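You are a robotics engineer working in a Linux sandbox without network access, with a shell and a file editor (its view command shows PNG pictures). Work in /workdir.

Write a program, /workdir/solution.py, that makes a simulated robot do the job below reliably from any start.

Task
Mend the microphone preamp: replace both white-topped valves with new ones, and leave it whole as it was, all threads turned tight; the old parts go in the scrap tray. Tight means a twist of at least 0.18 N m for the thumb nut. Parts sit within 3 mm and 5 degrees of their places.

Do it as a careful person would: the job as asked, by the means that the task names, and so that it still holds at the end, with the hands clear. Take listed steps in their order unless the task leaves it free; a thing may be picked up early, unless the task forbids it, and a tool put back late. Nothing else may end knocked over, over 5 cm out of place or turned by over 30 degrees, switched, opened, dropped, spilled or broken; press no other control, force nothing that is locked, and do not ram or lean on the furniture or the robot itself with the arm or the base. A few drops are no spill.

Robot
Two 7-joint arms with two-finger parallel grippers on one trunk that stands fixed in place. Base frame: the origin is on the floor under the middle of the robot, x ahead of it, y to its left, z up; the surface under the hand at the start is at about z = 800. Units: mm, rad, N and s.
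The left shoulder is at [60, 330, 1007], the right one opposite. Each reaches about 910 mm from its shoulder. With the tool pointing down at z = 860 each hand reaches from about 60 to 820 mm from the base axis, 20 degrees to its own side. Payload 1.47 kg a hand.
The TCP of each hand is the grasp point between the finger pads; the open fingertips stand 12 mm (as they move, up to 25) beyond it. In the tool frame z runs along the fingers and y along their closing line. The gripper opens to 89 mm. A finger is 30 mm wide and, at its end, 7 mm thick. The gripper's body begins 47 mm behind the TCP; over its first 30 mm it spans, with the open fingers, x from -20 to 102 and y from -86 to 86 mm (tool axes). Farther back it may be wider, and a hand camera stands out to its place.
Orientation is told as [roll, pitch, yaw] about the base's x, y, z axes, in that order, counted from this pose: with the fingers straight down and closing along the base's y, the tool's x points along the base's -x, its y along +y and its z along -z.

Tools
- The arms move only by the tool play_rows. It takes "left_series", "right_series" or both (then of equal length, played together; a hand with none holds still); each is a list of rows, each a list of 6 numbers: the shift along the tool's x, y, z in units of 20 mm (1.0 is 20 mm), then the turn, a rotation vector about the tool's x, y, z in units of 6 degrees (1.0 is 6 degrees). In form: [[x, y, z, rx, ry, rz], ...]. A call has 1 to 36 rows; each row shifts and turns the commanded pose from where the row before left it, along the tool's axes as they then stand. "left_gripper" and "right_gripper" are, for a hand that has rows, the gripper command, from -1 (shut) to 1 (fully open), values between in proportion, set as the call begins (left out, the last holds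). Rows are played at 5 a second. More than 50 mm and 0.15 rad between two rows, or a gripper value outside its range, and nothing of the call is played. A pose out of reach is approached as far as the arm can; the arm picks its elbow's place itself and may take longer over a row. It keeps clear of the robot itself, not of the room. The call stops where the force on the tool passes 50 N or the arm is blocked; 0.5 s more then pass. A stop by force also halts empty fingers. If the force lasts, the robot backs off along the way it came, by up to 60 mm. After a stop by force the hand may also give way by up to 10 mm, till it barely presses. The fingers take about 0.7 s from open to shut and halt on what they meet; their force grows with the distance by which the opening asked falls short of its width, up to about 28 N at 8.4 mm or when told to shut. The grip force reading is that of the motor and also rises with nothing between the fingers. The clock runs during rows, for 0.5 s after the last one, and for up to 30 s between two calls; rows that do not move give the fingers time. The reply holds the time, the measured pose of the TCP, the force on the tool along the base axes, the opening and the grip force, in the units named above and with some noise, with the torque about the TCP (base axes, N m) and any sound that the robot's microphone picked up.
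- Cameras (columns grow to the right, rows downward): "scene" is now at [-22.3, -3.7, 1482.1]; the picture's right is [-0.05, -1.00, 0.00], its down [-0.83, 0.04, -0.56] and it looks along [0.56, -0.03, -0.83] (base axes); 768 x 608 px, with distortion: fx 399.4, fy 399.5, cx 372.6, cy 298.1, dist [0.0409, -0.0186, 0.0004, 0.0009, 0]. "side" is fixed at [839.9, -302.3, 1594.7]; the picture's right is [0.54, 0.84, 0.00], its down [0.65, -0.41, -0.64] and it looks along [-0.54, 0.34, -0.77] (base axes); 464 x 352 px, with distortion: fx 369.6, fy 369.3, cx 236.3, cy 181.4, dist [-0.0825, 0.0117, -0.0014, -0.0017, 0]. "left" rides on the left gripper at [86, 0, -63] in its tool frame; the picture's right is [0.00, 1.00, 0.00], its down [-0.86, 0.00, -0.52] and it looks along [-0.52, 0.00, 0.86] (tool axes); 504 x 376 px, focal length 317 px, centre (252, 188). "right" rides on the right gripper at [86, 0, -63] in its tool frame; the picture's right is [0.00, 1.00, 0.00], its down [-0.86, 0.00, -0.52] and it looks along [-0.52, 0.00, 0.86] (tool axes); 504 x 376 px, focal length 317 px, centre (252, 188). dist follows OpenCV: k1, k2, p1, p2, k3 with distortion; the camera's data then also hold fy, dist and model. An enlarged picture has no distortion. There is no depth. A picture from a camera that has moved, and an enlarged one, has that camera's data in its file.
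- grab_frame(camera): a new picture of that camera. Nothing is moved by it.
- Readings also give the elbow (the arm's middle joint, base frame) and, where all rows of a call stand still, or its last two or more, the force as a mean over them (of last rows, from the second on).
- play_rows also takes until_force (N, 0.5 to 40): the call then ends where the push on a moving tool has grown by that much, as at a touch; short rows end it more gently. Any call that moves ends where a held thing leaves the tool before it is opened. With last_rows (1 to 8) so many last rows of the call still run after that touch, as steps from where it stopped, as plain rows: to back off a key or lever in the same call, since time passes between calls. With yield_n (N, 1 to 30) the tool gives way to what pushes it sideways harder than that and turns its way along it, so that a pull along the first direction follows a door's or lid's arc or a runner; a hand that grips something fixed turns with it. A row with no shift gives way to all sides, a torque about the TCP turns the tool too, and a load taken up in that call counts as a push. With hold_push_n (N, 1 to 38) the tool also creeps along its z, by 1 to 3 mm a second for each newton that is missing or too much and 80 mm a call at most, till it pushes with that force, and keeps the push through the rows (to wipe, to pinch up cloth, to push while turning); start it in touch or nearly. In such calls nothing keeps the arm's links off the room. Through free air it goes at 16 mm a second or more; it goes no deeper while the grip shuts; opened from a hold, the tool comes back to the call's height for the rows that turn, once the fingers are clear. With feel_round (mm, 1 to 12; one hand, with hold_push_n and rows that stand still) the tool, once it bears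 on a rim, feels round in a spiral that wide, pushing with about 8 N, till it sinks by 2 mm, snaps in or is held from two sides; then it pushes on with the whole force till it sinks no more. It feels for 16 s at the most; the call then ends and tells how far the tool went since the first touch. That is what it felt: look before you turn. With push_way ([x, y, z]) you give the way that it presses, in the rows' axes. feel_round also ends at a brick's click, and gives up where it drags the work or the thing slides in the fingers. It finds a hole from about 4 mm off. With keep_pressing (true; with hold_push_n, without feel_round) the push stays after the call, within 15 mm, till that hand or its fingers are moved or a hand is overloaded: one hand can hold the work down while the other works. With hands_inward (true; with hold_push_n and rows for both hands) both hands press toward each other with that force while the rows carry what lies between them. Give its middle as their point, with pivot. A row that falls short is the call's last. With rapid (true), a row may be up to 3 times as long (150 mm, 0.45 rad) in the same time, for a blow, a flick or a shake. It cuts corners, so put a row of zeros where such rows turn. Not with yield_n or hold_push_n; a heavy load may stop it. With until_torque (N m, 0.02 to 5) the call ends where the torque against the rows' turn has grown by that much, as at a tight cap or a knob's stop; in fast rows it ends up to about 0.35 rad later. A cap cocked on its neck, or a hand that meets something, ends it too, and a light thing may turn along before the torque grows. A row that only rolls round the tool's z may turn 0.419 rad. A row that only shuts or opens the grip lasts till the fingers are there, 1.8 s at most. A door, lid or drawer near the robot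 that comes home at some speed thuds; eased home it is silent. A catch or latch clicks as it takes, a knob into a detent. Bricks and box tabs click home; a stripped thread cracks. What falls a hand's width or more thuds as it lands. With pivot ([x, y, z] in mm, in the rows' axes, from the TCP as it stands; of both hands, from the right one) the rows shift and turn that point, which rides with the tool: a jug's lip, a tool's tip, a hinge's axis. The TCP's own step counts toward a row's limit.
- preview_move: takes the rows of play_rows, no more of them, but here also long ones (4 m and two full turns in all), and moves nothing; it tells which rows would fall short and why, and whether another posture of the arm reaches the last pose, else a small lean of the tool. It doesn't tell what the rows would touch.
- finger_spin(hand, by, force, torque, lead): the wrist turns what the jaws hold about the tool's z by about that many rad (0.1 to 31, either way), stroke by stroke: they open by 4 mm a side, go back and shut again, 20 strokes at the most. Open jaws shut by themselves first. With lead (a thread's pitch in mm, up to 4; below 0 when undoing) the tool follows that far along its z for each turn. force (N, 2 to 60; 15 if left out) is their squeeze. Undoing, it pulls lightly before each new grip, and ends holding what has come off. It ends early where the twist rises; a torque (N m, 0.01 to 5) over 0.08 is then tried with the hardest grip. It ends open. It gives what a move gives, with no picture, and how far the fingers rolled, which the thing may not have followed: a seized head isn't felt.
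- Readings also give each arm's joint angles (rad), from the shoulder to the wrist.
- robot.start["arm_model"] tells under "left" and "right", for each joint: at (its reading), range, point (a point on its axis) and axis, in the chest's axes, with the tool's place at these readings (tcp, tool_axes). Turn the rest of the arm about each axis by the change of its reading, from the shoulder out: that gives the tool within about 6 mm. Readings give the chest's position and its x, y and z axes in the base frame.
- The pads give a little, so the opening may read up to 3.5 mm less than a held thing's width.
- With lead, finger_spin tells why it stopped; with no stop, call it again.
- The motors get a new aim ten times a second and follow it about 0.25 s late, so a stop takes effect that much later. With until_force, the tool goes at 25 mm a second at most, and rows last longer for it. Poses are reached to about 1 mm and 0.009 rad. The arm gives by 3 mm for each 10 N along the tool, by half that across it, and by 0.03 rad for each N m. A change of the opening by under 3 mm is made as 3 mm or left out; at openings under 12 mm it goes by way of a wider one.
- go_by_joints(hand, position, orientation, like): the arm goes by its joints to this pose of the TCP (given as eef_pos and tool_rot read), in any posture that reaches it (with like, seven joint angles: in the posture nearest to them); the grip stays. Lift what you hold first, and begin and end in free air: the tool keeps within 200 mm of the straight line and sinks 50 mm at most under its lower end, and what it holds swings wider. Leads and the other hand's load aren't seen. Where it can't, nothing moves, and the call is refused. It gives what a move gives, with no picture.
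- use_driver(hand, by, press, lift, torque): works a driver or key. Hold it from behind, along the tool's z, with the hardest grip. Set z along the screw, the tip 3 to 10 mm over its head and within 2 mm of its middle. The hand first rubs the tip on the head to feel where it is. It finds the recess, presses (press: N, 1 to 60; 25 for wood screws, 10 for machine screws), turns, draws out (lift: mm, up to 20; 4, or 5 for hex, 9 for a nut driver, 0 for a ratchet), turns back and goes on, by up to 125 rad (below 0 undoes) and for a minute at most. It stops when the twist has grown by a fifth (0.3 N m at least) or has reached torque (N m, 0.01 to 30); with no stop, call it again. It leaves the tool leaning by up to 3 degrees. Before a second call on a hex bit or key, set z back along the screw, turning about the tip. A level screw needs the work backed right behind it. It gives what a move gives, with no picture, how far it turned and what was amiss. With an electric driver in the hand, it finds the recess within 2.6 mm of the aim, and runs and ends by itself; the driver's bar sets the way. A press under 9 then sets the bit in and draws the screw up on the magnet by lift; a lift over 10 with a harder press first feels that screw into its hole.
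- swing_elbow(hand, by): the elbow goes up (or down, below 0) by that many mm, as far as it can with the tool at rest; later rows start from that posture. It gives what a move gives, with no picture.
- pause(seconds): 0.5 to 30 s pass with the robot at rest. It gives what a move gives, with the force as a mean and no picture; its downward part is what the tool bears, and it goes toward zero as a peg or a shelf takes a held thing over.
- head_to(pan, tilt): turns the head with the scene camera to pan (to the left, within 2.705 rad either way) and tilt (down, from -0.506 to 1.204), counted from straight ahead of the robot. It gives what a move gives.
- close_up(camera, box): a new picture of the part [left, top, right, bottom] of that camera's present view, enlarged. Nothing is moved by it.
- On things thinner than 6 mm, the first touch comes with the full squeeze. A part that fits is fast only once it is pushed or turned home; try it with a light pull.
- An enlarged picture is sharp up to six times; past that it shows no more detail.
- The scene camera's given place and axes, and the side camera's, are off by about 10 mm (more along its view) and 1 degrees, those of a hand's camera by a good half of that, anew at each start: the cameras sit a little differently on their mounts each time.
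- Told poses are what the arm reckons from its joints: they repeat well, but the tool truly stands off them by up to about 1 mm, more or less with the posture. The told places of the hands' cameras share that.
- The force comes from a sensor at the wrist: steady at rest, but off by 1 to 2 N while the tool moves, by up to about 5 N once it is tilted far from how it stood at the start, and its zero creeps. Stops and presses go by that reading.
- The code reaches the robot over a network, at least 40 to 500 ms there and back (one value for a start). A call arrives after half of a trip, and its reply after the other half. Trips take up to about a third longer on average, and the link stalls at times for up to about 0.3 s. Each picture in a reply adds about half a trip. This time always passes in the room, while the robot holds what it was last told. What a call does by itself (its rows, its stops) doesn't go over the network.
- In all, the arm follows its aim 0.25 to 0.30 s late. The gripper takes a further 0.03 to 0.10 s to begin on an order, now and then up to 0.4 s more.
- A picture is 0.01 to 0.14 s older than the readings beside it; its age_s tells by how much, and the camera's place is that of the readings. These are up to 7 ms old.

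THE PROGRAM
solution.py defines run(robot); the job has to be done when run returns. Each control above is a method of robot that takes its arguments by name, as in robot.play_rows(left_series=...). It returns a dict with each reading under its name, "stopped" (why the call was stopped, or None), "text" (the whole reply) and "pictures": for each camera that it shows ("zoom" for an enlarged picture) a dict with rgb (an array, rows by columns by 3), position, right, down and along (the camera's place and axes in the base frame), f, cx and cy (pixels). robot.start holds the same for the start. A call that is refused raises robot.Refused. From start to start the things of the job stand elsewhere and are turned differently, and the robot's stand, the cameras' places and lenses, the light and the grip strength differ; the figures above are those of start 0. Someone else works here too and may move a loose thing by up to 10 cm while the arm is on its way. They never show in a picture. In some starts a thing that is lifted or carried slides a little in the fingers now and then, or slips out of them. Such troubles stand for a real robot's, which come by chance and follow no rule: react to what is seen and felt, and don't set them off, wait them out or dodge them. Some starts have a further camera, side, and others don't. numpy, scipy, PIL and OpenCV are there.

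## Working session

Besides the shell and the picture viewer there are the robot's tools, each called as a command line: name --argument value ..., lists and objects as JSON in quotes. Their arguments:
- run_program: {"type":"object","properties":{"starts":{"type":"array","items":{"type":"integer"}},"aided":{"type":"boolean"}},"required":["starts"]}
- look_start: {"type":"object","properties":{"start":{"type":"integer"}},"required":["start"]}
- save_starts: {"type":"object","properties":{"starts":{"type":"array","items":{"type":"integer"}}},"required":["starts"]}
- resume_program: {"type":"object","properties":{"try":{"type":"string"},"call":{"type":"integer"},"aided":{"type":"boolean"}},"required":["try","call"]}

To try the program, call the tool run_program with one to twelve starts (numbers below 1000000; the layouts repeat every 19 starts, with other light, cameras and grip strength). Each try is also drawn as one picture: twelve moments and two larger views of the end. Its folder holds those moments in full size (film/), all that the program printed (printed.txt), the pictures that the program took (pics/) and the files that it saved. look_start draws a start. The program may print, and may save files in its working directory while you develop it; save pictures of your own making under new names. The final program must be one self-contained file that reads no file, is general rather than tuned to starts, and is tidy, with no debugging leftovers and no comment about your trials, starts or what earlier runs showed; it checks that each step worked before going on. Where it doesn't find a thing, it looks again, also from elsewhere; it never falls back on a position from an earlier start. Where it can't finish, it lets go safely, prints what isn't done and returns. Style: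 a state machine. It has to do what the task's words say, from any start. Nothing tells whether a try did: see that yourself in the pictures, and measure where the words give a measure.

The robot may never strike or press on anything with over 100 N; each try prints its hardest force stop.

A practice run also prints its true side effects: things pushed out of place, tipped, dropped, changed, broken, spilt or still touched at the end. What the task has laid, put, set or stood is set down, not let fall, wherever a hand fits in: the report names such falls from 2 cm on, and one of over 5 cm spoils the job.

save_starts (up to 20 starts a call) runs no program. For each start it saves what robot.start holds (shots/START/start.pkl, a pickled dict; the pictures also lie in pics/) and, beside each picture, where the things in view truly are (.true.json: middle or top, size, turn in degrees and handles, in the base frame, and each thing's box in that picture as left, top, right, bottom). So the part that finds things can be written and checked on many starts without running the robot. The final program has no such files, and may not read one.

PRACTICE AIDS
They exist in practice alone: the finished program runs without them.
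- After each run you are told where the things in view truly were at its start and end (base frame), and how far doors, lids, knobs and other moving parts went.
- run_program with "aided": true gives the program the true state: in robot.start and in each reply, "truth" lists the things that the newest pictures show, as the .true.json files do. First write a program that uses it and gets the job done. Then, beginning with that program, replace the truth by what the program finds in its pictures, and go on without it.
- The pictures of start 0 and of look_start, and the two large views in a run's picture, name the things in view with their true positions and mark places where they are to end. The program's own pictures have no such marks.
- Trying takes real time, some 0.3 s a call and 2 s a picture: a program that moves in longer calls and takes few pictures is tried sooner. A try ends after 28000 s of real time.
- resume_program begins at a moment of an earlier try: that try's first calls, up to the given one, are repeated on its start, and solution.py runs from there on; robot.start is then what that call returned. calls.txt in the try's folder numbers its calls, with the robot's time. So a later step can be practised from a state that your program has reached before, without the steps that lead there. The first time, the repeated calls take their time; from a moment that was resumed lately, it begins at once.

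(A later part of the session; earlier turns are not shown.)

run_program --starts '[140,141,142,143,144,145,146,147,148,153]'

```text
start 140: the program ran to its end; ended at 1536 s after 517 calls; force stops 0; side effects: none; picture: runs/052_start140/film.png
truly, at the start (base frame, mm): microphone preamp middle [515.0, -119.0, 869.0], turned 180.0 degrees; valve guard middle [515.0, -94.0, 889.0], turned 180.0 degrees; silver-topped valve middle [665.0, -92.0, 811.0], turned -100.0 degrees; silver-topped valve middle [542.0, -94.0, 884.0], turned 180.0 degrees; silver-topped valve middle [689.0, 60.0, 811.0], turned 28.0 degrees; silver-topped valve middle [446.0, -94.0, 884.0], turned 180.0 degrees; thumb nut middle [515.0, -94.0, 934.0], turned 180.0 degrees; white-topped valve middle [584.0, -94.0, 884.0], turned 180.0 degrees; white-topped valve middle [488.0, -94.0, 884.0], turned 180.0 degrees; scrap tray top [455.0, 20.0, 803.0], turned 180.0 degrees; soldering iron middle [452.0, -352.0, 841.0], turned -90.0 degrees; scrap tray middle [455.0, 20.0, 815.0], turned 180.0 degrees; soldering iron cord middle [397.0, -320.0, 809.0]; soldering iron rest middle [450.0, -350.0, 825.0], turned -90.0 degrees
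truly, at the end (base frame, mm): microphone preamp middle [515.0, -119.0, 869.0], turned -180.0 degrees; valve guard middle [515.0, -95.0, 889.0], turned 180.0 degrees; silver-topped valve middle [584.0, -94.0, 884.0], turned -66.0 degrees; silver-topped valve middle [542.0, -94.0, 884.0], turned -180.0 degrees; silver-topped valve middle [488.0, -94.0, 884.0], turned -180.0 degrees; silver-topped valve middle [446.0, -94.0, 884.0], turned -180.0 degrees; thumb nut middle [515.0, -94.0, 934.0], turned -151.0 degrees; white-topped valve middle [483.0, 13.0, 814.0], turned -164.0 degrees; white-topped valve middle [429.0, 15.0, 814.0], turned -14.0 degrees; scrap tray top [455.0, 20.0, 803.0], turned 180.0 degrees; soldering iron cord middle [397.0, -320.0, 809.0]; soldering iron middle [452.0, -352.0, 841.0], turned -90.0 degrees; soldering iron rest middle [450.0, -350.0, 825.0], turned -90.0 degrees; tip temperature knob middle [452.0, -501.0, 846.0], turned to 0.0 degrees (shut 0.0, open 270.0); soldering station power switch middle [520.0, -499.0, 841.0], turned to -0.0 degrees (shut 0.0, open 48.0); soldering station middle [480.0, -580.0, 857.0], turned 180.0 degrees
truly, parts that move: tip temperature knob turns from 0 (shut) to 270 (open) degrees: 0 at the start, 0 to 0 on the way, 0 at the end; soldering station power switch turns from 0 (shut) to 48 (open) degrees: -0 at the start, -0 to -0 on the way, -0 at the end; lead tester test button slides from 0 (shut) to 3 (open) mm: -0 at the start, -0 to -0 on the way, -0 at the end
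fetch_valve: the valve was not between the fingers
The preamp is mended.

start 141: the program ran to its end; ended at 1075 s after 414 calls; force stops 0; side effects: none; picture: runs/052_start141/film.png
truly, at the start (base frame, mm): microphone preamp middle [445.0, -62.0, 869.0], turned 177.0 degrees; valve guard middle [446.0, -38.0, 889.0], turned 177.0 degrees; silver-topped valve middle [560.0, 118.0, 811.0], turned -23.0 degrees; silver-topped valve middle [473.0, -39.0, 884.0], turned 177.0 degrees; silver-topped valve middle [648.0, 90.0, 811.0], turned -51.0 degrees; silver-topped valve middle [377.0, -35.0, 884.0], turned 177.0 degrees; thumb nut middle [446.0, -38.0, 934.0], turned 177.0 degrees; white-topped valve middle [515.0, -41.0, 884.0], turned 177.0 degrees; white-topped valve middle [419.0, -36.0, 884.0], turned 177.0 degrees; scrap tray top [405.0, 70.0, 803.0], turned 180.0 degrees; scrap tray middle [405.0, 70.0, 815.0], turned 180.0 degrees; valve holder middle [550.0, 70.0, 808.0], turned -180.0 degrees; soldering iron middle [402.0, -302.0, 841.0], turned -90.0 degrees; circuit board middle [560.0, -220.0, 850.0], turned -180.0 degrees; soldering iron cord middle [347.0, -270.0, 809.0]; soldering iron rest middle [400.0, -300.0, 825.0], turned -90.0 degrees
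truly, at the end (base frame, mm): microphone preamp middle [445.0, -62.0, 869.0], turned 177.0 degrees; valve guard middle [445.0, -37.0, 889.0], turned 177.0 degrees; silver-topped valve middle [419.0, -36.0, 884.0], turned 160.0 degrees; silver-topped valve middle [515.0, -40.0, 884.0], turned 177.0 degrees; silver-topped valve middle [377.0, -34.0, 884.0], turned 177.0 degrees; thumb nut middle [446.0, -37.0, 934.0], turned -74.0 degrees; white-topped valve middle [427.0, 64.0, 814.0], turned 149.0 degrees; white-topped valve middle [382.0, 68.0, 814.0], turned 150.0 degrees; scrap tray top [405.0, 70.0, 803.0], turned -180.0 degrees; soldering iron middle [402.0, -302.0, 841.0], turned -90.0 degrees; soldering iron cord middle [347.0, -270.0, 809.0]; soldering iron rest middle [400.0, -300.0, 825.0], turned -90.0 degrees; tip temperature knob middle [402.0, -451.0, 846.0], turned to 0.0 degrees (shut 0.0, open 270.0); soldering station power switch middle [470.0, -449.0, 841.0], turned to -0.0 degrees (shut 0.0, open 48.0); soldering station middle [430.0, -530.0, 857.0], turned -180.0 degrees; circuit board middle [560.0, -220.0, 850.0], turned -180.0 degrees
truly, parts that move: lead tester test button slides from 0 (shut) to 3 (open) mm: -0 at the start, -0 to -0 on the way, -0 at the end; tip temperature knob turns from 0 (shut) to 270 (open) degrees: 0 at the start, 0 to 0 on the way, 0 at the end; soldering station power switch turns from 0 (shut) to 48 (open) degrees: -0 at the start, -0 to -0 on the way, -0 at the end
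The preamp is mended.

start 142: the program ran to its end; ended at 1224 s after 436 calls; force stops 0; side effects: none; picture: runs/052_start142/film.png
truly, at the start (base frame, mm): microphone preamp middle [515.0, -69.0, 869.0], turned 180.0 degrees; valve guard middle [515.0, -44.0, 889.0], turned 180.0 degrees; silver-topped valve middle [682.0, 31.0, 810.0], turned -105.0 degrees; silver-topped valve middle [744.0, 12.0, 811.0], turned -130.0 degrees; silver-topped valve middle [446.0, -44.0, 884.0], turned 180.0 degrees; thumb nut middle [515.0, -44.0, 934.0], turned 180.0 degrees; white-topped valve middle [488.0, -44.0, 884.0], turned 180.0 degrees; scrap tray top [455.0, 70.0, 803.0], turned 180.0 degrees; soldering iron middle [452.0, -302.0, 841.0], turned -90.0 degrees; soldering iron cord middle [397.0, -270.0, 809.0]; soldering iron rest middle [450.0, -300.0, 825.0], turned -90.0 degrees; scrap tray middle [455.0, 70.0, 815.0], turned 180.0 degrees; circuit board middle [610.0, -220.0, 850.0], turned 180.0 degrees; circuit board holder middle [610.0, -220.0, 823.0], turned 180.0 degrees; tip temperature knob middle [452.0, -451.0, 846.0], turned to 0.0 degrees (shut 0.0, open 270.0)
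truly, at the end (base frame, mm): microphone preamp middle [515.0, -68.0, 869.0], turned 180.0 degrees; valve guard middle [514.0, -44.0, 889.0], turned -180.0 degrees; silver-topped valve middle [488.0, -44.0, 884.0], turned 135.0 degrees; silver-topped valve middle [584.0, -44.0, 884.0], turned 163.0 degrees; silver-topped valve middle [446.0, -44.0, 884.0], turned 180.0 degrees; thumb nut middle [515.0, -44.0, 934.0], turned -86.0 degrees; white-topped valve middle [479.0, 77.0, 814.0], turned 0.0 degrees; white-topped valve middle [430.0, 65.0, 814.0], turned 165.0 degrees; scrap tray top [455.0, 70.0, 803.0], turned -180.0 degrees; soldering iron cord middle [397.0, -270.0, 809.0]; soldering iron middle [452.0, -302.0, 841.0], turned -90.0 degrees; soldering iron rest middle [450.0, -300.0, 825.0], turned -90.0 degrees; tip temperature knob middle [452.0, -451.0, 846.0], turned to 0.0 degrees (shut 0.0, open 270.0); soldering station power switch middle [520.0, -449.0, 841.0], turned to -0.0 degrees (shut 0.0, open 48.0); soldering station middle [480.0, -530.0, 857.0], turned 180.0 degrees
truly, parts that move: tip temperature knob turns from 0 (shut) to 270 (open) degrees: 0 at the start, 0 to 0 on the way, 0 at the end; lead tester test button slides from 0 (shut) to 3 (open) mm: -0 at the start, -0 to -0 on the way, -0 at the end; soldering station power switch turns from 0 (shut) to 48 (open) degrees: -0 at the start, -0 to -0 on the way, -0 at the end
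The preamp is mended.

start 143: the program ran to its end; ended at 1257 s after 432 calls; force stops 0; side effects: none; picture: runs/052_start143/film.png
truly, at the start (base frame, mm): microphone preamp middle [497.0, -117.0, 869.0], turned -177.0 degrees; valve guard middle [496.0, -93.0, 889.0], turned -177.0 degrees; silver-topped valve middle [305.0, -81.0, 811.0], turned 73.0 degrees; silver-topped valve middle [458.0, 76.0, 811.0], turned 156.0 degrees; thumb nut middle [496.0, -93.0, 934.0], turned -177.0 degrees; scrap tray top [355.0, 20.0, 803.0], turned 180.0 degrees; soldering iron middle [352.0, -352.0, 841.0], turned -90.0 degrees; soldering iron cord middle [297.0, -320.0, 809.0]; scrap tray middle [355.0, 20.0, 815.0], turned 180.0 degrees; soldering iron rest middle [350.0, -350.0, 825.0], turned -90.0 degrees; circuit board middle [510.0, -270.0, 850.0], turned -180.0 degrees; valve holder middle [500.0, 20.0, 808.0], turned -180.0 degrees; circuit board holder middle [510.0, -270.0, 823.0], turned -180.0 degrees; tip temperature knob middle [352.0, -501.0, 846.0], turned to 0.0 degrees (shut 0.0, open 270.0); soldering station power switch middle [420.0, -499.0, 841.0], turned to -0.0 degrees (shut 0.0, open 48.0); solder wire reel middle [540.0, -368.0, 831.0], turned -90.0 degrees
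truly, at the end (base frame, mm): microphone preamp middle [497.0, -117.0, 869.0], turned -177.0 degrees; valve guard middle [496.0, -93.0, 889.0], turned -177.0 degrees; silver-topped valve middle [469.0, -94.0, 884.0], turned -178.0 degrees; silver-topped valve middle [565.0, -89.0, 884.0], turned -162.0 degrees; thumb nut middle [496.0, -93.0, 934.0], turned -105.0 degrees; white-topped valve middle [330.0, 19.0, 814.0], turned -1.0 degrees; white-topped valve middle [378.0, 26.0, 814.0], turned -15.0 degrees; scrap tray top [355.0, 20.0, 803.0], turned -180.0 degrees; soldering iron middle [352.0, -352.0, 841.0], turned -90.0 degrees; soldering iron cord middle [297.0, -320.0, 809.0]; soldering iron rest middle [350.0, -350.0, 825.0], turned -90.0 degrees; tip temperature knob middle [352.0, -501.0, 846.0], turned to 0.0 degrees (shut 0.0, open 270.0); soldering station power switch middle [420.0, -499.0, 841.0], turned to -0.0 degrees (shut 0.0, open 48.0); soldering station middle [380.0, -580.0, 857.0], turned -180.0 degrees; circuit board middle [510.0, -270.0, 850.0], turned -180.0 degrees; circuit board holder middle [510.0, -270.0, 823.0], turned -180.0 degrees
truly, parts that move: tip temperature knob turns from 0 (shut) to 270 (open) degrees: 0 at the start, 0 to 0 on the way, 0 at the end; soldering station power switch turns from 0 (shut) to 48 (open) degrees: -0 at the start, -0 to -0 on the way, -0 at the end; lead tester test button slides from 0 (shut) to 3 (open) mm: -0 at the start, -0 to -0 on the way, -0 at the end
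The preamp is mended.

start 144: the program ran to its end; ended at 1163 s after 405 calls; force stops 0; side effects: none; picture: runs/052_start144/film.png
truly, at the start (base frame, mm): microphone preamp middle [532.0, -10.0, 869.0], turned 180.0 degrees; valve guard middle [532.0, 14.0, 889.0], turned 180.0 degrees; silver-topped valve middle [702.0, 174.0, 811.0], turned 117.0 degrees; silver-topped valve middle [703.0, 95.0, 811.0], turned -99.0 degrees; thumb nut middle [532.0, 14.0, 934.0], turned 180.0 degrees; white-topped valve middle [505.0, 14.0, 884.0], turned 180.0 degrees; scrap tray top [451.0, 131.0, 803.0], turned -14.0 degrees; scrap tray middle [451.0, 131.0, 815.0], turned -14.0 degrees; soldering iron middle [452.0, -252.0, 841.0], turned -90.0 degrees; soldering iron cord middle [397.0, -220.0, 809.0]; soldering iron rest middle [450.0, -250.0, 825.0], turned -90.0 degrees; circuit board middle [610.0, -170.0, 850.0], turned 180.0 degrees; valve holder middle [600.0, 120.0, 808.0], turned 180.0 degrees; circuit board holder middle [610.0, -170.0, 823.0], turned 180.0 degrees; tip temperature knob middle [452.0, -401.0, 846.0], turned to 0.0 degrees (shut 0.0, open 270.0); soldering station power switch middle [520.0, -399.0, 841.0], turned to -0.0 degrees (shut 0.0, open 48.0)
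truly, at the end (base frame, mm): microphone preamp middle [532.0, -10.0, 869.0], turned 180.0 degrees; valve guard middle [532.0, 14.0, 889.0], turned -180.0 degrees; silver-topped valve middle [505.0, 14.0, 884.0], turned 179.0 degrees; silver-topped valve middle [601.0, 14.0, 884.0], turned -179.0 degrees; silver-topped valve middle [463.0, 15.0, 884.0], turned 180.0 degrees; thumb nut middle [532.0, 14.0, 934.0], turned 177.0 degrees; white-topped valve middle [473.0, 119.0, 814.0], turned 1.0 degrees; white-topped valve middle [425.0, 134.0, 814.0], turned -29.0 degrees; scrap tray top [451.0, 131.0, 803.0], turned -14.0 degrees; soldering iron cord middle [397.0, -220.0, 809.0]; soldering iron middle [452.0, -252.0, 841.0], turned -90.0 degrees; soldering iron rest middle [450.0, -250.0, 825.0], turned -90.0 degrees; tip temperature knob middle [452.0, -401.0, 846.0], turned to 0.0 degrees (shut 0.0, open 270.0); soldering station power switch middle [520.0, -399.0, 841.0], turned to -0.0 degrees (shut 0.0, open 48.0); soldering station middle [480.0, -480.0, 857.0], turned 180.0 degrees; scrap tray middle [451.0, 131.0, 815.0], turned -14.0 degrees
truly, parts that move: tip temperature knob turns from 0 (shut) to 270 (open) degrees: 0 at the start, 0 to 0 on the way, 0 at the end; soldering station power switch turns from 0 (shut) to 48 (open) degrees: -0 at the start, -0 to -0 on the way, -0 at the end; lead tester test button slides from 0 (shut) to 3 (open) mm: -0 at the start, -0 to -0 on the way, -0 at the end
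The preamp is mended.

start 145: the program ran to its end; ended at 1091 s after 404 calls; force stops 0; side effects: none; picture: runs/052_start145/film.png
truly, at the start (base frame, mm): microphone preamp middle [415.0, -19.0, 869.0], turned 180.0 degrees; valve guard middle [415.0, 6.0, 889.0], turned 180.0 degrees; silver-topped valve middle [592.0, 26.0, 811.0], turned -91.0 degrees; silver-topped valve middle [442.0, 6.0, 884.0], turned 180.0 degrees; silver-topped valve middle [590.0, 93.0, 811.0], turned 32.0 degrees; silver-topped valve middle [346.0, 6.0, 884.0], turned 180.0 degrees; thumb nut middle [415.0, 6.0, 934.0], turned 180.0 degrees; white-topped valve middle [388.0, 6.0, 884.0], turned 180.0 degrees; scrap tray top [355.0, 120.0, 803.0], turned 180.0 degrees; scrap tray middle [355.0, 120.0, 815.0], turned 180.0 degrees; valve holder middle [500.0, 120.0, 808.0], turned 180.0 degrees; soldering iron middle [352.0, -252.0, 841.0], turned -90.0 degrees; circuit board middle [510.0, -170.0, 850.0], turned 180.0 degrees; soldering iron rest middle [350.0, -250.0, 825.0], turned -90.0 degrees; soldering iron cord middle [297.0, -220.0, 809.0]; circuit board holder middle [510.0, -170.0, 823.0], turned 180.0 degrees
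truly, at the end (base frame, mm): microphone preamp middle [415.0, -18.0, 869.0], turned -180.0 degrees; valve guard middle [415.0, 5.0, 889.0], turned -180.0 degrees; silver-topped valve middle [388.0, 6.0, 884.0], turned -180.0 degrees; silver-topped valve middle [484.0, 6.0, 884.0], turned 169.0 degrees; silver-topped valve middle [346.0, 6.0, 884.0], turned -180.0 degrees; thumb nut middle [415.0, 6.0, 934.0], turned -27.0 degrees; white-topped valve middle [325.0, 116.0, 814.0], turned -44.0 degrees; white-topped valve middle [373.0, 112.0, 814.0], turned -31.0 degrees; scrap tray top [355.0, 120.0, 803.0], turned 180.0 degrees; soldering iron middle [352.0, -252.0, 841.0], turned -90.0 degrees; soldering iron cord middle [297.0, -220.0, 809.0]; soldering iron rest middle [350.0, -250.0, 825.0], turned -90.0 degrees; tip temperature knob middle [352.0, -401.0, 846.0], turned to 0.0 degrees (shut 0.0, open 270.0); soldering station power switch middle [420.0, -399.0, 841.0], turned to -0.0 degrees (shut 0.0, open 48.0); soldering station middle [380.0, -480.0, 857.0], turned 180.0 degrees; circuit board middle [510.0, -170.0, 850.0], turned 180.0 degrees
truly, parts that move: tip temperature knob turns from 0 (shut) to 270 (open) degrees: 0 at the start, 0 to 0 on the way, 0 at the end; lead tester test button slides from 0 (shut) to 3 (open) mm: -0 at the start, -0 to -0 on the way, -0 at the end; soldering station power switch turns from 0 (shut) to 48 (open) degrees: -0 at the start, -0 to -0 on the way, -0 at the end
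The preamp is mended.

start 146: the program ran to its end; ended at 1337 s after 544 calls; force stops 0; side effects: none; picture: runs/052_start146/film.png
truly, at the start (base frame, mm): microphone preamp middle [515.0, -69.0, 869.0], turned 180.0 degrees; valve guard middle [515.0, -44.0, 889.0], turned 180.0 degrees; silver-topped valve middle [698.0, 93.0, 811.0], turned 106.0 degrees; silver-topped valve middle [542.0, -44.0, 884.0], turned 180.0 degrees; silver-topped valve middle [620.0, 132.0, 811.0], turned 141.0 degrees; silver-topped valve middle [446.0, -44.0, 884.0], turned 180.0 degrees; thumb nut middle [515.0, -44.0, 934.0], turned 180.0 degrees; white-topped valve middle [584.0, -44.0, 884.0], turned 180.0 degrees; white-topped valve middle [488.0, -44.0, 884.0], turned 180.0 degrees; scrap tray top [455.0, 70.0, 803.0], turned 180.0 degrees; scrap tray middle [455.0, 70.0, 815.0], turned 180.0 degrees; soldering iron middle [452.0, -302.0, 841.0], turned -90.0 degrees; soldering iron cord middle [397.0, -270.0, 809.0]; valve holder middle [600.0, 70.0, 808.0], turned 180.0 degrees; soldering iron rest middle [450.0, -300.0, 825.0], turned -90.0 degrees
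truly, at the end (base frame, mm): microphone preamp middle [515.0, -68.0, 869.0], turned 180.0 degrees; valve guard middle [516.0, -44.0, 889.0], turned -180.0 degrees; silver-topped valve middle [584.0, -44.0, 884.0], turned -179.0 degrees; silver-topped valve middle [542.0, -44.0, 884.0], turned 180.0 degrees; silver-topped valve middle [488.0, -44.0, 884.0], turned 166.0 degrees; silver-topped valve middle [446.0, -44.0, 884.0], turned 180.0 degrees; thumb nut middle [515.0, -44.0, 934.0], turned -113.0 degrees; white-topped valve middle [480.0, 76.0, 814.0], turned 179.0 degrees; white-topped valve middle [431.0, 67.0, 814.0], turned 165.0 degrees; scrap tray top [455.0, 70.0, 803.0], turned -180.0 degrees; soldering iron cord middle [397.0, -270.0, 809.0]; soldering iron middle [452.0, -302.0, 841.0], turned -90.0 degrees; soldering iron rest middle [450.0, -300.0, 825.0], turned -90.0 degrees; tip temperature knob middle [452.0, -451.0, 846.0], turned to 0.0 degrees (shut 0.0, open 270.0); soldering station power switch middle [520.0, -449.0, 841.0], turned to -0.0 degrees (shut 0.0, open 48.0); soldering station middle [480.0, -530.0, 857.0], turned 180.0 degrees
truly, parts that move: lead tester test button slides from 0 (shut) to 3 (open) mm: -0 at the start, -0 to -0 on the way, -0 at the end; tip temperature knob turns from 0 (shut) to 270 (open) degrees: 0 at the start, 0 to 0 on the way, 0 at the end; soldering station power switch turns from 0 (shut) to 48 (open) degrees: -0 at the start, -0 to -0 on the way, -0 at the end
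survey: the valve is not in sight
The preamp is mended.

start 147: the program ran to its end; ended at 518 s after 179 calls; force stops 0; side effects: none; picture: runs/052_start147/film.png
truly, at the start (base frame, mm): microphone preamp middle [453.0, -2.0, 869.0], turned 180.0 degrees; valve guard middle [453.0, 22.0, 889.0], turned 180.0 degrees; silver-topped valve middle [620.0, 105.0, 811.0], turned 83.0 degrees; silver-topped valve middle [480.0, 22.0, 884.0], turned 180.0 degrees; silver-topped valve middle [484.0, 99.0, 811.0], turned 131.0 degrees; silver-topped valve middle [384.0, 23.0, 884.0], turned 180.0 degrees; thumb nut middle [453.0, 22.0, 934.0], turned 180.0 degrees; white-topped valve middle [522.0, 22.0, 884.0], turned 180.0 degrees; white-topped valve middle [426.0, 22.0, 884.0], turned 180.0 degrees; scrap tray top [394.0, 137.0, 803.0], turned 180.0 degrees; soldering iron middle [402.0, -252.0, 841.0], turned -90.0 degrees; scrap tray middle [394.0, 137.0, 815.0], turned 180.0 degrees; circuit board middle [560.0, -170.0, 850.0], turned 180.0 degrees; valve holder middle [539.0, 136.0, 808.0], turned 180.0 degrees; soldering iron cord middle [347.0, -220.0, 809.0]; soldering iron rest middle [400.0, -250.0, 825.0], turned -90.0 degrees
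truly, at the end (base frame, mm): microphone preamp middle [453.0, -2.0, 869.0], turned 180.0 degrees; valve guard middle [663.0, -22.0, 863.0], turned -174.0 degrees; silver-topped valve middle [620.0, 105.0, 811.0], turned 83.0 degrees; silver-topped valve middle [480.0, 22.0, 884.0], turned 180.0 degrees; silver-topped valve middle [484.0, 99.0, 811.0], turned 131.0 degrees; silver-topped valve middle [384.0, 23.0, 884.0], turned 180.0 degrees; thumb nut middle [696.0, 125.0, 807.0], turned 166.0 degrees; white-topped valve middle [522.0, 22.0, 884.0], turned 180.0 degrees; white-topped valve middle [426.0, 23.0, 884.0], turned 180.0 degrees; scrap tray top [394.0, 137.0, 803.0], turned 180.0 degrees; circuit board middle [560.0, -170.0, 850.0], turned 180.0 degrees; circuit board holder middle [560.0, -170.0, 823.0], turned 180.0 degrees; lead tester test button middle [760.0, -140.0, 856.0], slid to -0.0 (shut 0.0, open 3.0); lead tester middle [760.0, -145.0, 826.0], turned 180.0 degrees; valve holder middle [539.0, 136.0, 808.0], turned 180.0 degrees; solder wire reel middle [590.0, -268.0, 831.0], turned -90.0 degrees
truly, parts that move: lead tester test button slides from 0 (shut) to 3 (open) mm: -0 at the start, -0 to -0 on the way, -0 at the end; tip temperature knob turns from 0 (shut) to 270 (open) degrees: 0 at the start, 0 to 0 on the way, 0 at the end; soldering station power switch turns from 0 (shut) to 48 (open) degrees: -0 at the start, -0 to -0 on the way, -0 at the end
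stow_guard: the guard found no firm stand
stow_guard: the guard found no firm stand
stow_guard: the guard found no firm stand
stow_guard: the guard found no firm stand
stow_guard: the guard found no firm stand
stow_guard: the guard found no firm stand
stow_guard: the guard found no firm stand
stow_guard: the guard found no firm stand
stow_guard: the guard found no firm stand
stow_guard: the guard found no firm stand
stow_guard: the guard found no firm stand
Not done: the new valves are not both in their sockets; the old valves are not both in the scrap tray; the guard is not back on; the thumb nut is not back on and tight.

start 148: the program ran to its end; ended at 1361 s after 472 calls; force stops 0; side effects: none; picture: runs/052_start148/film.png
truly, at the start (base frame, mm): microphone preamp middle [409.0, -62.0, 869.0], turned 178.0 degrees; valve guard middle [410.0, -37.0, 889.0], turned 178.0 degrees; silver-topped valve middle [571.0, -72.0, 811.0], turned 37.0 degrees; silver-topped valve middle [580.0, 75.0, 811.0], turned -5.0 degrees; silver-topped valve middle [341.0, -35.0, 884.0], turned 178.0 degrees; thumb nut middle [410.0, -37.0, 934.0], turned 178.0 degrees; scrap tray top [355.0, 70.0, 803.0], turned 180.0 degrees; soldering iron middle [352.0, -302.0, 841.0], turned -90.0 degrees; circuit board middle [510.0, -220.0, 850.0], turned 180.0 degrees; soldering iron cord middle [297.0, -270.0, 809.0]; circuit board holder middle [510.0, -220.0, 823.0], turned 180.0 degrees; soldering iron rest middle [350.0, -300.0, 825.0], turned -90.0 degrees; scrap tray middle [355.0, 70.0, 815.0], turned 180.0 degrees; valve holder middle [519.0, 98.0, 808.0], turned -178.0 degrees; solder wire reel middle [540.0, -318.0, 831.0], turned -90.0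 degrees; tip temperature knob middle [352.0, -451.0, 846.0], turned to 0.0 degrees (shut 0.0, open 270.0)
truly, at the end (base frame, mm): microphone preamp middle [409.0, -61.0, 869.0], turned 178.0 degrees; valve guard middle [409.0, -37.0, 889.0], turned 179.0 degrees; silver-topped valve middle [383.0, -36.0, 884.0], turned -165.0 degrees; silver-topped valve middle [479.0, -39.0, 884.0], turned 178.0 degrees; thumb nut middle [410.0, -37.0, 934.0], turned -72.0 degrees; white-topped valve middle [330.0, 69.0, 814.0], turned -44.0 degrees; white-topped valve middle [380.0, 66.0, 814.0], turned -180.0 degrees; scrap tray top [355.0, 70.0, 803.0], turned 180.0 degrees; soldering iron middle [352.0, -302.0, 841.0], turned -90.0 degrees; soldering iron cord middle [297.0, -270.0, 809.0]; soldering iron rest middle [350.0, -300.0, 825.0], turned -90.0 degrees; tip temperature knob middle [352.0, -451.0, 846.0], turned to 0.0 degrees (shut 0.0, open 270.0); soldering station power switch middle [420.0, -449.0, 841.0], turned to -0.0 degrees (shut 0.0, open 48.0); soldering station middle [380.0, -530.0, 857.0], turned 180.0 degrees; circuit board middle [510.0, -220.0, 850.0], turned 180.0 degrees; circuit board holder middle [510.0, -220.0, 823.0], turned 180.0 degrees
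truly, parts that move: tip temperature knob turns from 0 (shut) to 270 (open) degrees: 0 at the start, 0 to 0 on the way, 0 at the end; lead tester test button slides from 0 (shut) to 3 (open) mm: -0 at the start, -0 to -0 on the way, -0 at the end; soldering station power switch turns from 0 (shut) to 48 (open) degrees: -0 at the start, -0 to -0 on the way, -0 at the end
fetch_guard: the guard or something beside it stood in the fingers' way
The preamp is mended.

start 153: the program ran to its end; ended at 1178 s after 465 calls; force stops 0; side effects: none; picture: runs/052_start153/film.png
truly, at the start (base frame, mm): microphone preamp middle [515.0, -119.0, 869.0], turned 180.0 degrees; valve guard middle [515.0, -94.0, 889.0], turned 180.0 degrees; silver-topped valve middle [670.0, -5.0, 811.0], turned -92.0 degrees; silver-topped valve middle [567.0, -21.0, 811.0], turned -19.0 degrees; thumb nut middle [515.0, -94.0, 934.0], turned 180.0 degrees; scrap tray top [455.0, 20.0, 803.0], turned 180.0 degrees; soldering iron middle [452.0, -352.0, 841.0], turned -90.0 degrees; soldering iron cord middle [397.0, -320.0, 809.0]; soldering iron rest middle [450.0, -350.0, 825.0], turned -90.0 degrees; scrap tray middle [455.0, 20.0, 815.0], turned 180.0 degrees; circuit board middle [610.0, -270.0, 850.0], turned 180.0 degrees; tip temperature knob middle [452.0, -501.0, 846.0], turned to 0.0 degrees (shut 0.0, open 270.0)
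truly, at the end (base frame, mm): microphone preamp middle [515.0, -119.0, 869.0], turned -180.0 degrees; valve guard middle [515.0, -94.0, 889.0], turned 180.0 degrees; silver-topped valve middle [488.0, -94.0, 884.0], turned -135.0 degrees; silver-topped valve middle [584.0, -94.0, 884.0], turned -174.0 degrees; thumb nut middle [515.0, -94.0, 934.0], turned -103.0 degrees; white-topped valve middle [483.0, 14.0, 814.0], turned -165.0 degrees; white-topped valve middle [430.0, 18.0, 814.0], turned 166.0 degrees; scrap tray top [455.0, 20.0, 803.0], turned -180.0 degrees; soldering iron cord middle [397.0, -320.0, 809.0]; soldering iron middle [452.0, -352.0, 841.0], turned -90.0 degrees; soldering iron rest middle [450.0, -350.0, 825.0], turned -90.0 degrees; tip temperature knob middle [452.0, -501.0, 846.0], turned to 0.0 degrees (shut 0.0, open 270.0); soldering station power switch middle [520.0, -499.0, 841.0], turned to -0.0 degrees (shut 0.0, open 48.0); soldering station middle [480.0, -580.0, 857.0], turned 180.0 degrees
truly, parts that move: tip temperature knob turns from 0 (shut) to 270 (open) degrees: 0 at the start, 0 to 0 on the way, 0 at the end; lead tester test button slides from 0 (shut) to 3 (open) mm: -0 at the start, -0 to -0 on the way, -0 at the end; soldering station power switch turns from 0 (shut) to 48 (open) degrees: -0 at the start, -0 to -0 on the way, -0 at the end
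The preamp is mended.
```

```bash
cd /workdir; ls runs/052_start147 runs/052_start147/film; ls runs/052_start147/pics | grep png | tr '\n' ' '; sed -n '75,180p' runs/052_start147/calls.txt | awk '{printf "%s:%s ",$1,$2}'
```

```text
runs/052_start147:
calls.txt
film
film.png
pics
printed.txt
solution.py

runs/052_start147/film:
00_0s.png
01_11s.png
02_30s.png
03_43s.png
04_62s.png
05_80s.png
06_110s.png
07_190s.png
08_352s.png
09_391s.png
10_462s.png
11_518s.png
000_left.png 000_right.png 000_scene.png 000_side.png 001_scene.png 014_zoom.png 017_zoom.png 020_zoom.png 023_zoom.png 027_zoom.png 029_zoom.png 033_zoom.png 042_zoom.png 047_zoom.png 049_zoom.png 053_zoom.png 056_zoom.png 059_zoom.png 064_zoom.png 065_zoom.png 068_left.png 072_left.png 075_left.png 079_left.png 083_left.png 087_zoom.png 090_zoom.png 094_zoom.png 75:117.3 76:119.0 77:119.1 78:121.5 79:122.6 80:123.7 81:125.8 82:189.6 83:263.1 84:333.5 85:342.1 86:343.6 87:345.4 88:351.9 89:353.8 90:355.4 91:356.5 92:361.1 93:362.6 94:364.1 95:365.5 96:370.4 97:373.1 98:375.8 99:377.2 100:379.6 101:381.7 102:382.8 103:383.8 104:386.5 105:388.2 106:390.7 107:392.4 108:397.0 109:399.1 110:401.5 111:402.6 112:403.8 113:405.4 114:406.4 115:410.3 116:411.8 117:412.9 118:414.1 119:415.8 120:416.9 121:420.6 122:422.1 123:423.2 124:424.5 125:426.2 126:427.2 127:430.9 128:432.4 129:433.4 130:434.8 131:436.2 132:437.3 133:441.8 134:443.3 135:444.4 136:445.6 137:447.3 138:448.3 139:452.2 140:453.3 141:454.6 142:456.3 143:457.4 144:461.6 145:462.7 146:463.9 147:465.3 148:466.4 149:470.7 150:471.7 151:472.9 152:474.7 153:475.8 154:479.6 155:481.0 156:482.1 157:483.3 158:485.0 159:486.1 160:489.4 161:490.9 162:492.0 163:493.2 164:494.6 165:495.7 166:499.4 167:501.0 168:502.1 169:503.5 170:505.2 171:506.3 172:508.2 173:509.9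 174:511.0 175:512.2 176:513.7 177:514.8 178:517.1 179:518.4 
```

View /workdir/runs/052_start147/film.png

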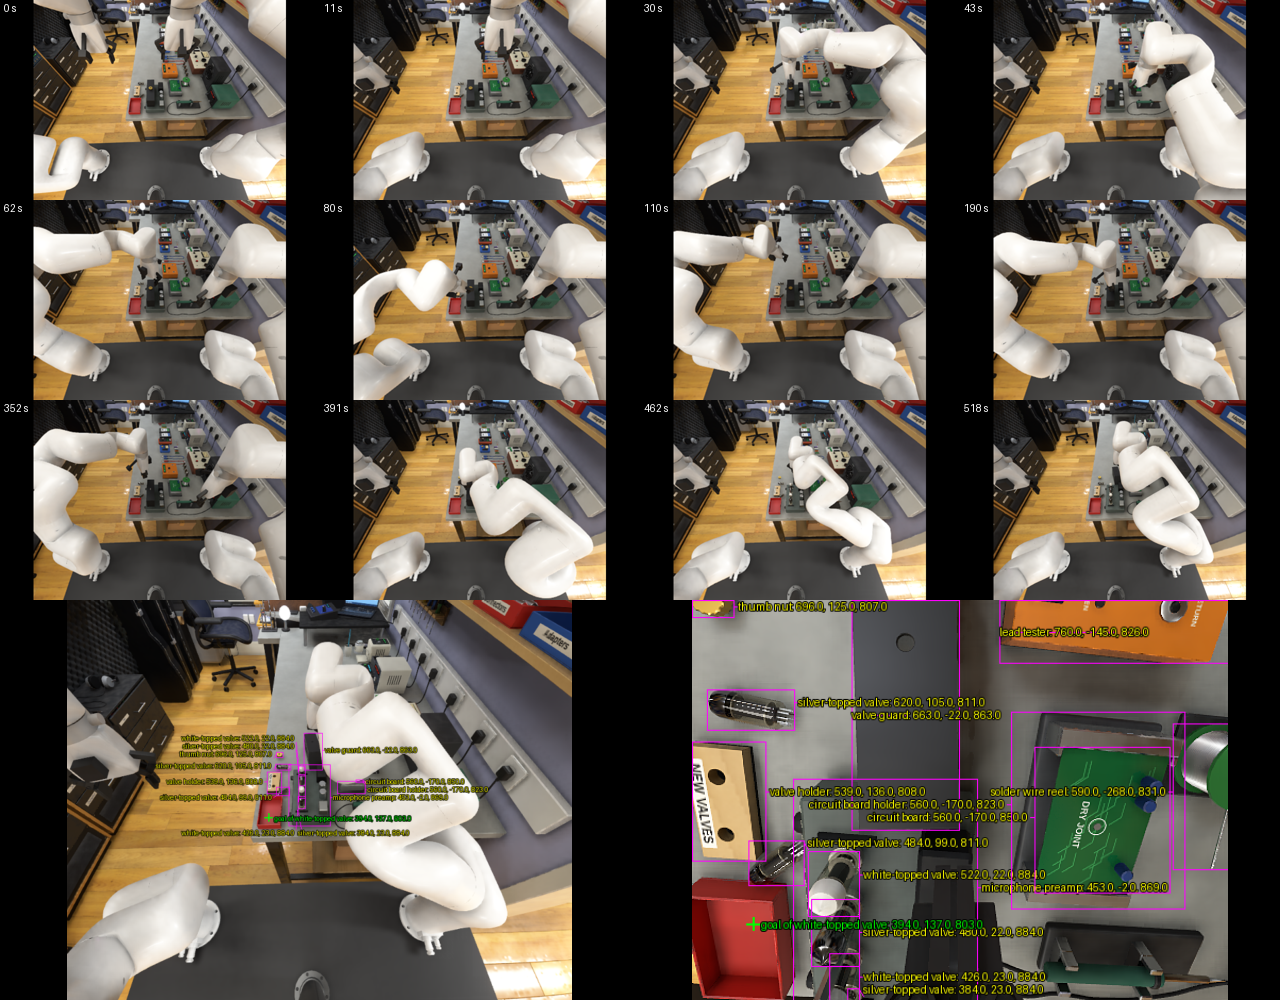

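```bash
cd /workdir; ls; wc -l src/*.py; ls runs | tail -15; cmp solution.py old/final_052.py && echo same
```

```text
b134.pkl
build.sh
dev.py
e1.py
ed.py
ex_chassis.py
ex_drop.py
ex_elbow.py
ex_flip.py
ex_inject.py
ex_nut.py
ex_shelf.py
ex_survey.py
held.py
lg.py
lib0.py
lib1.py
lib2.py
log.txt
maps.py
matches.pkl
mkb.py
mont.py
old
ortho.py
picks.py
pics
plan.py
presses.py
rest.py
resume.txt
runs
shots
solution.py
src
st.py
start0
stress.py
summ.py
t.py
t10.py
t2.py
t3.py
t4.py
t5.py
t6.py
t7.py
t8.py
t9.py
t_114.py
t_match.py
t_nut.py
t_nut2.py
t_nut3.py
t_rank.py
t_seat.py
t_tiles.py
t_tilt.py
v
vm_chk.py
vm_data.py
vm_fit.py
vm_fit2.py
vm_fit3.py
vm_xy.pkl
vm_xy0.pkl
z_dev.py
   256 src/a_base.py
   301 src/b_see.py
   297 src/c_hand.py
   196 src/d_bench.py
   536 src/e_work.py
   609 src/f_job.py
  2195 total
047_start123
048_start123
049_start123
050_start123
051_start123
052_start140
052_start141
052_start142
052_start143
052_start144
052_start145
052_start146
052_start147
052_start148
052_start153
same
```

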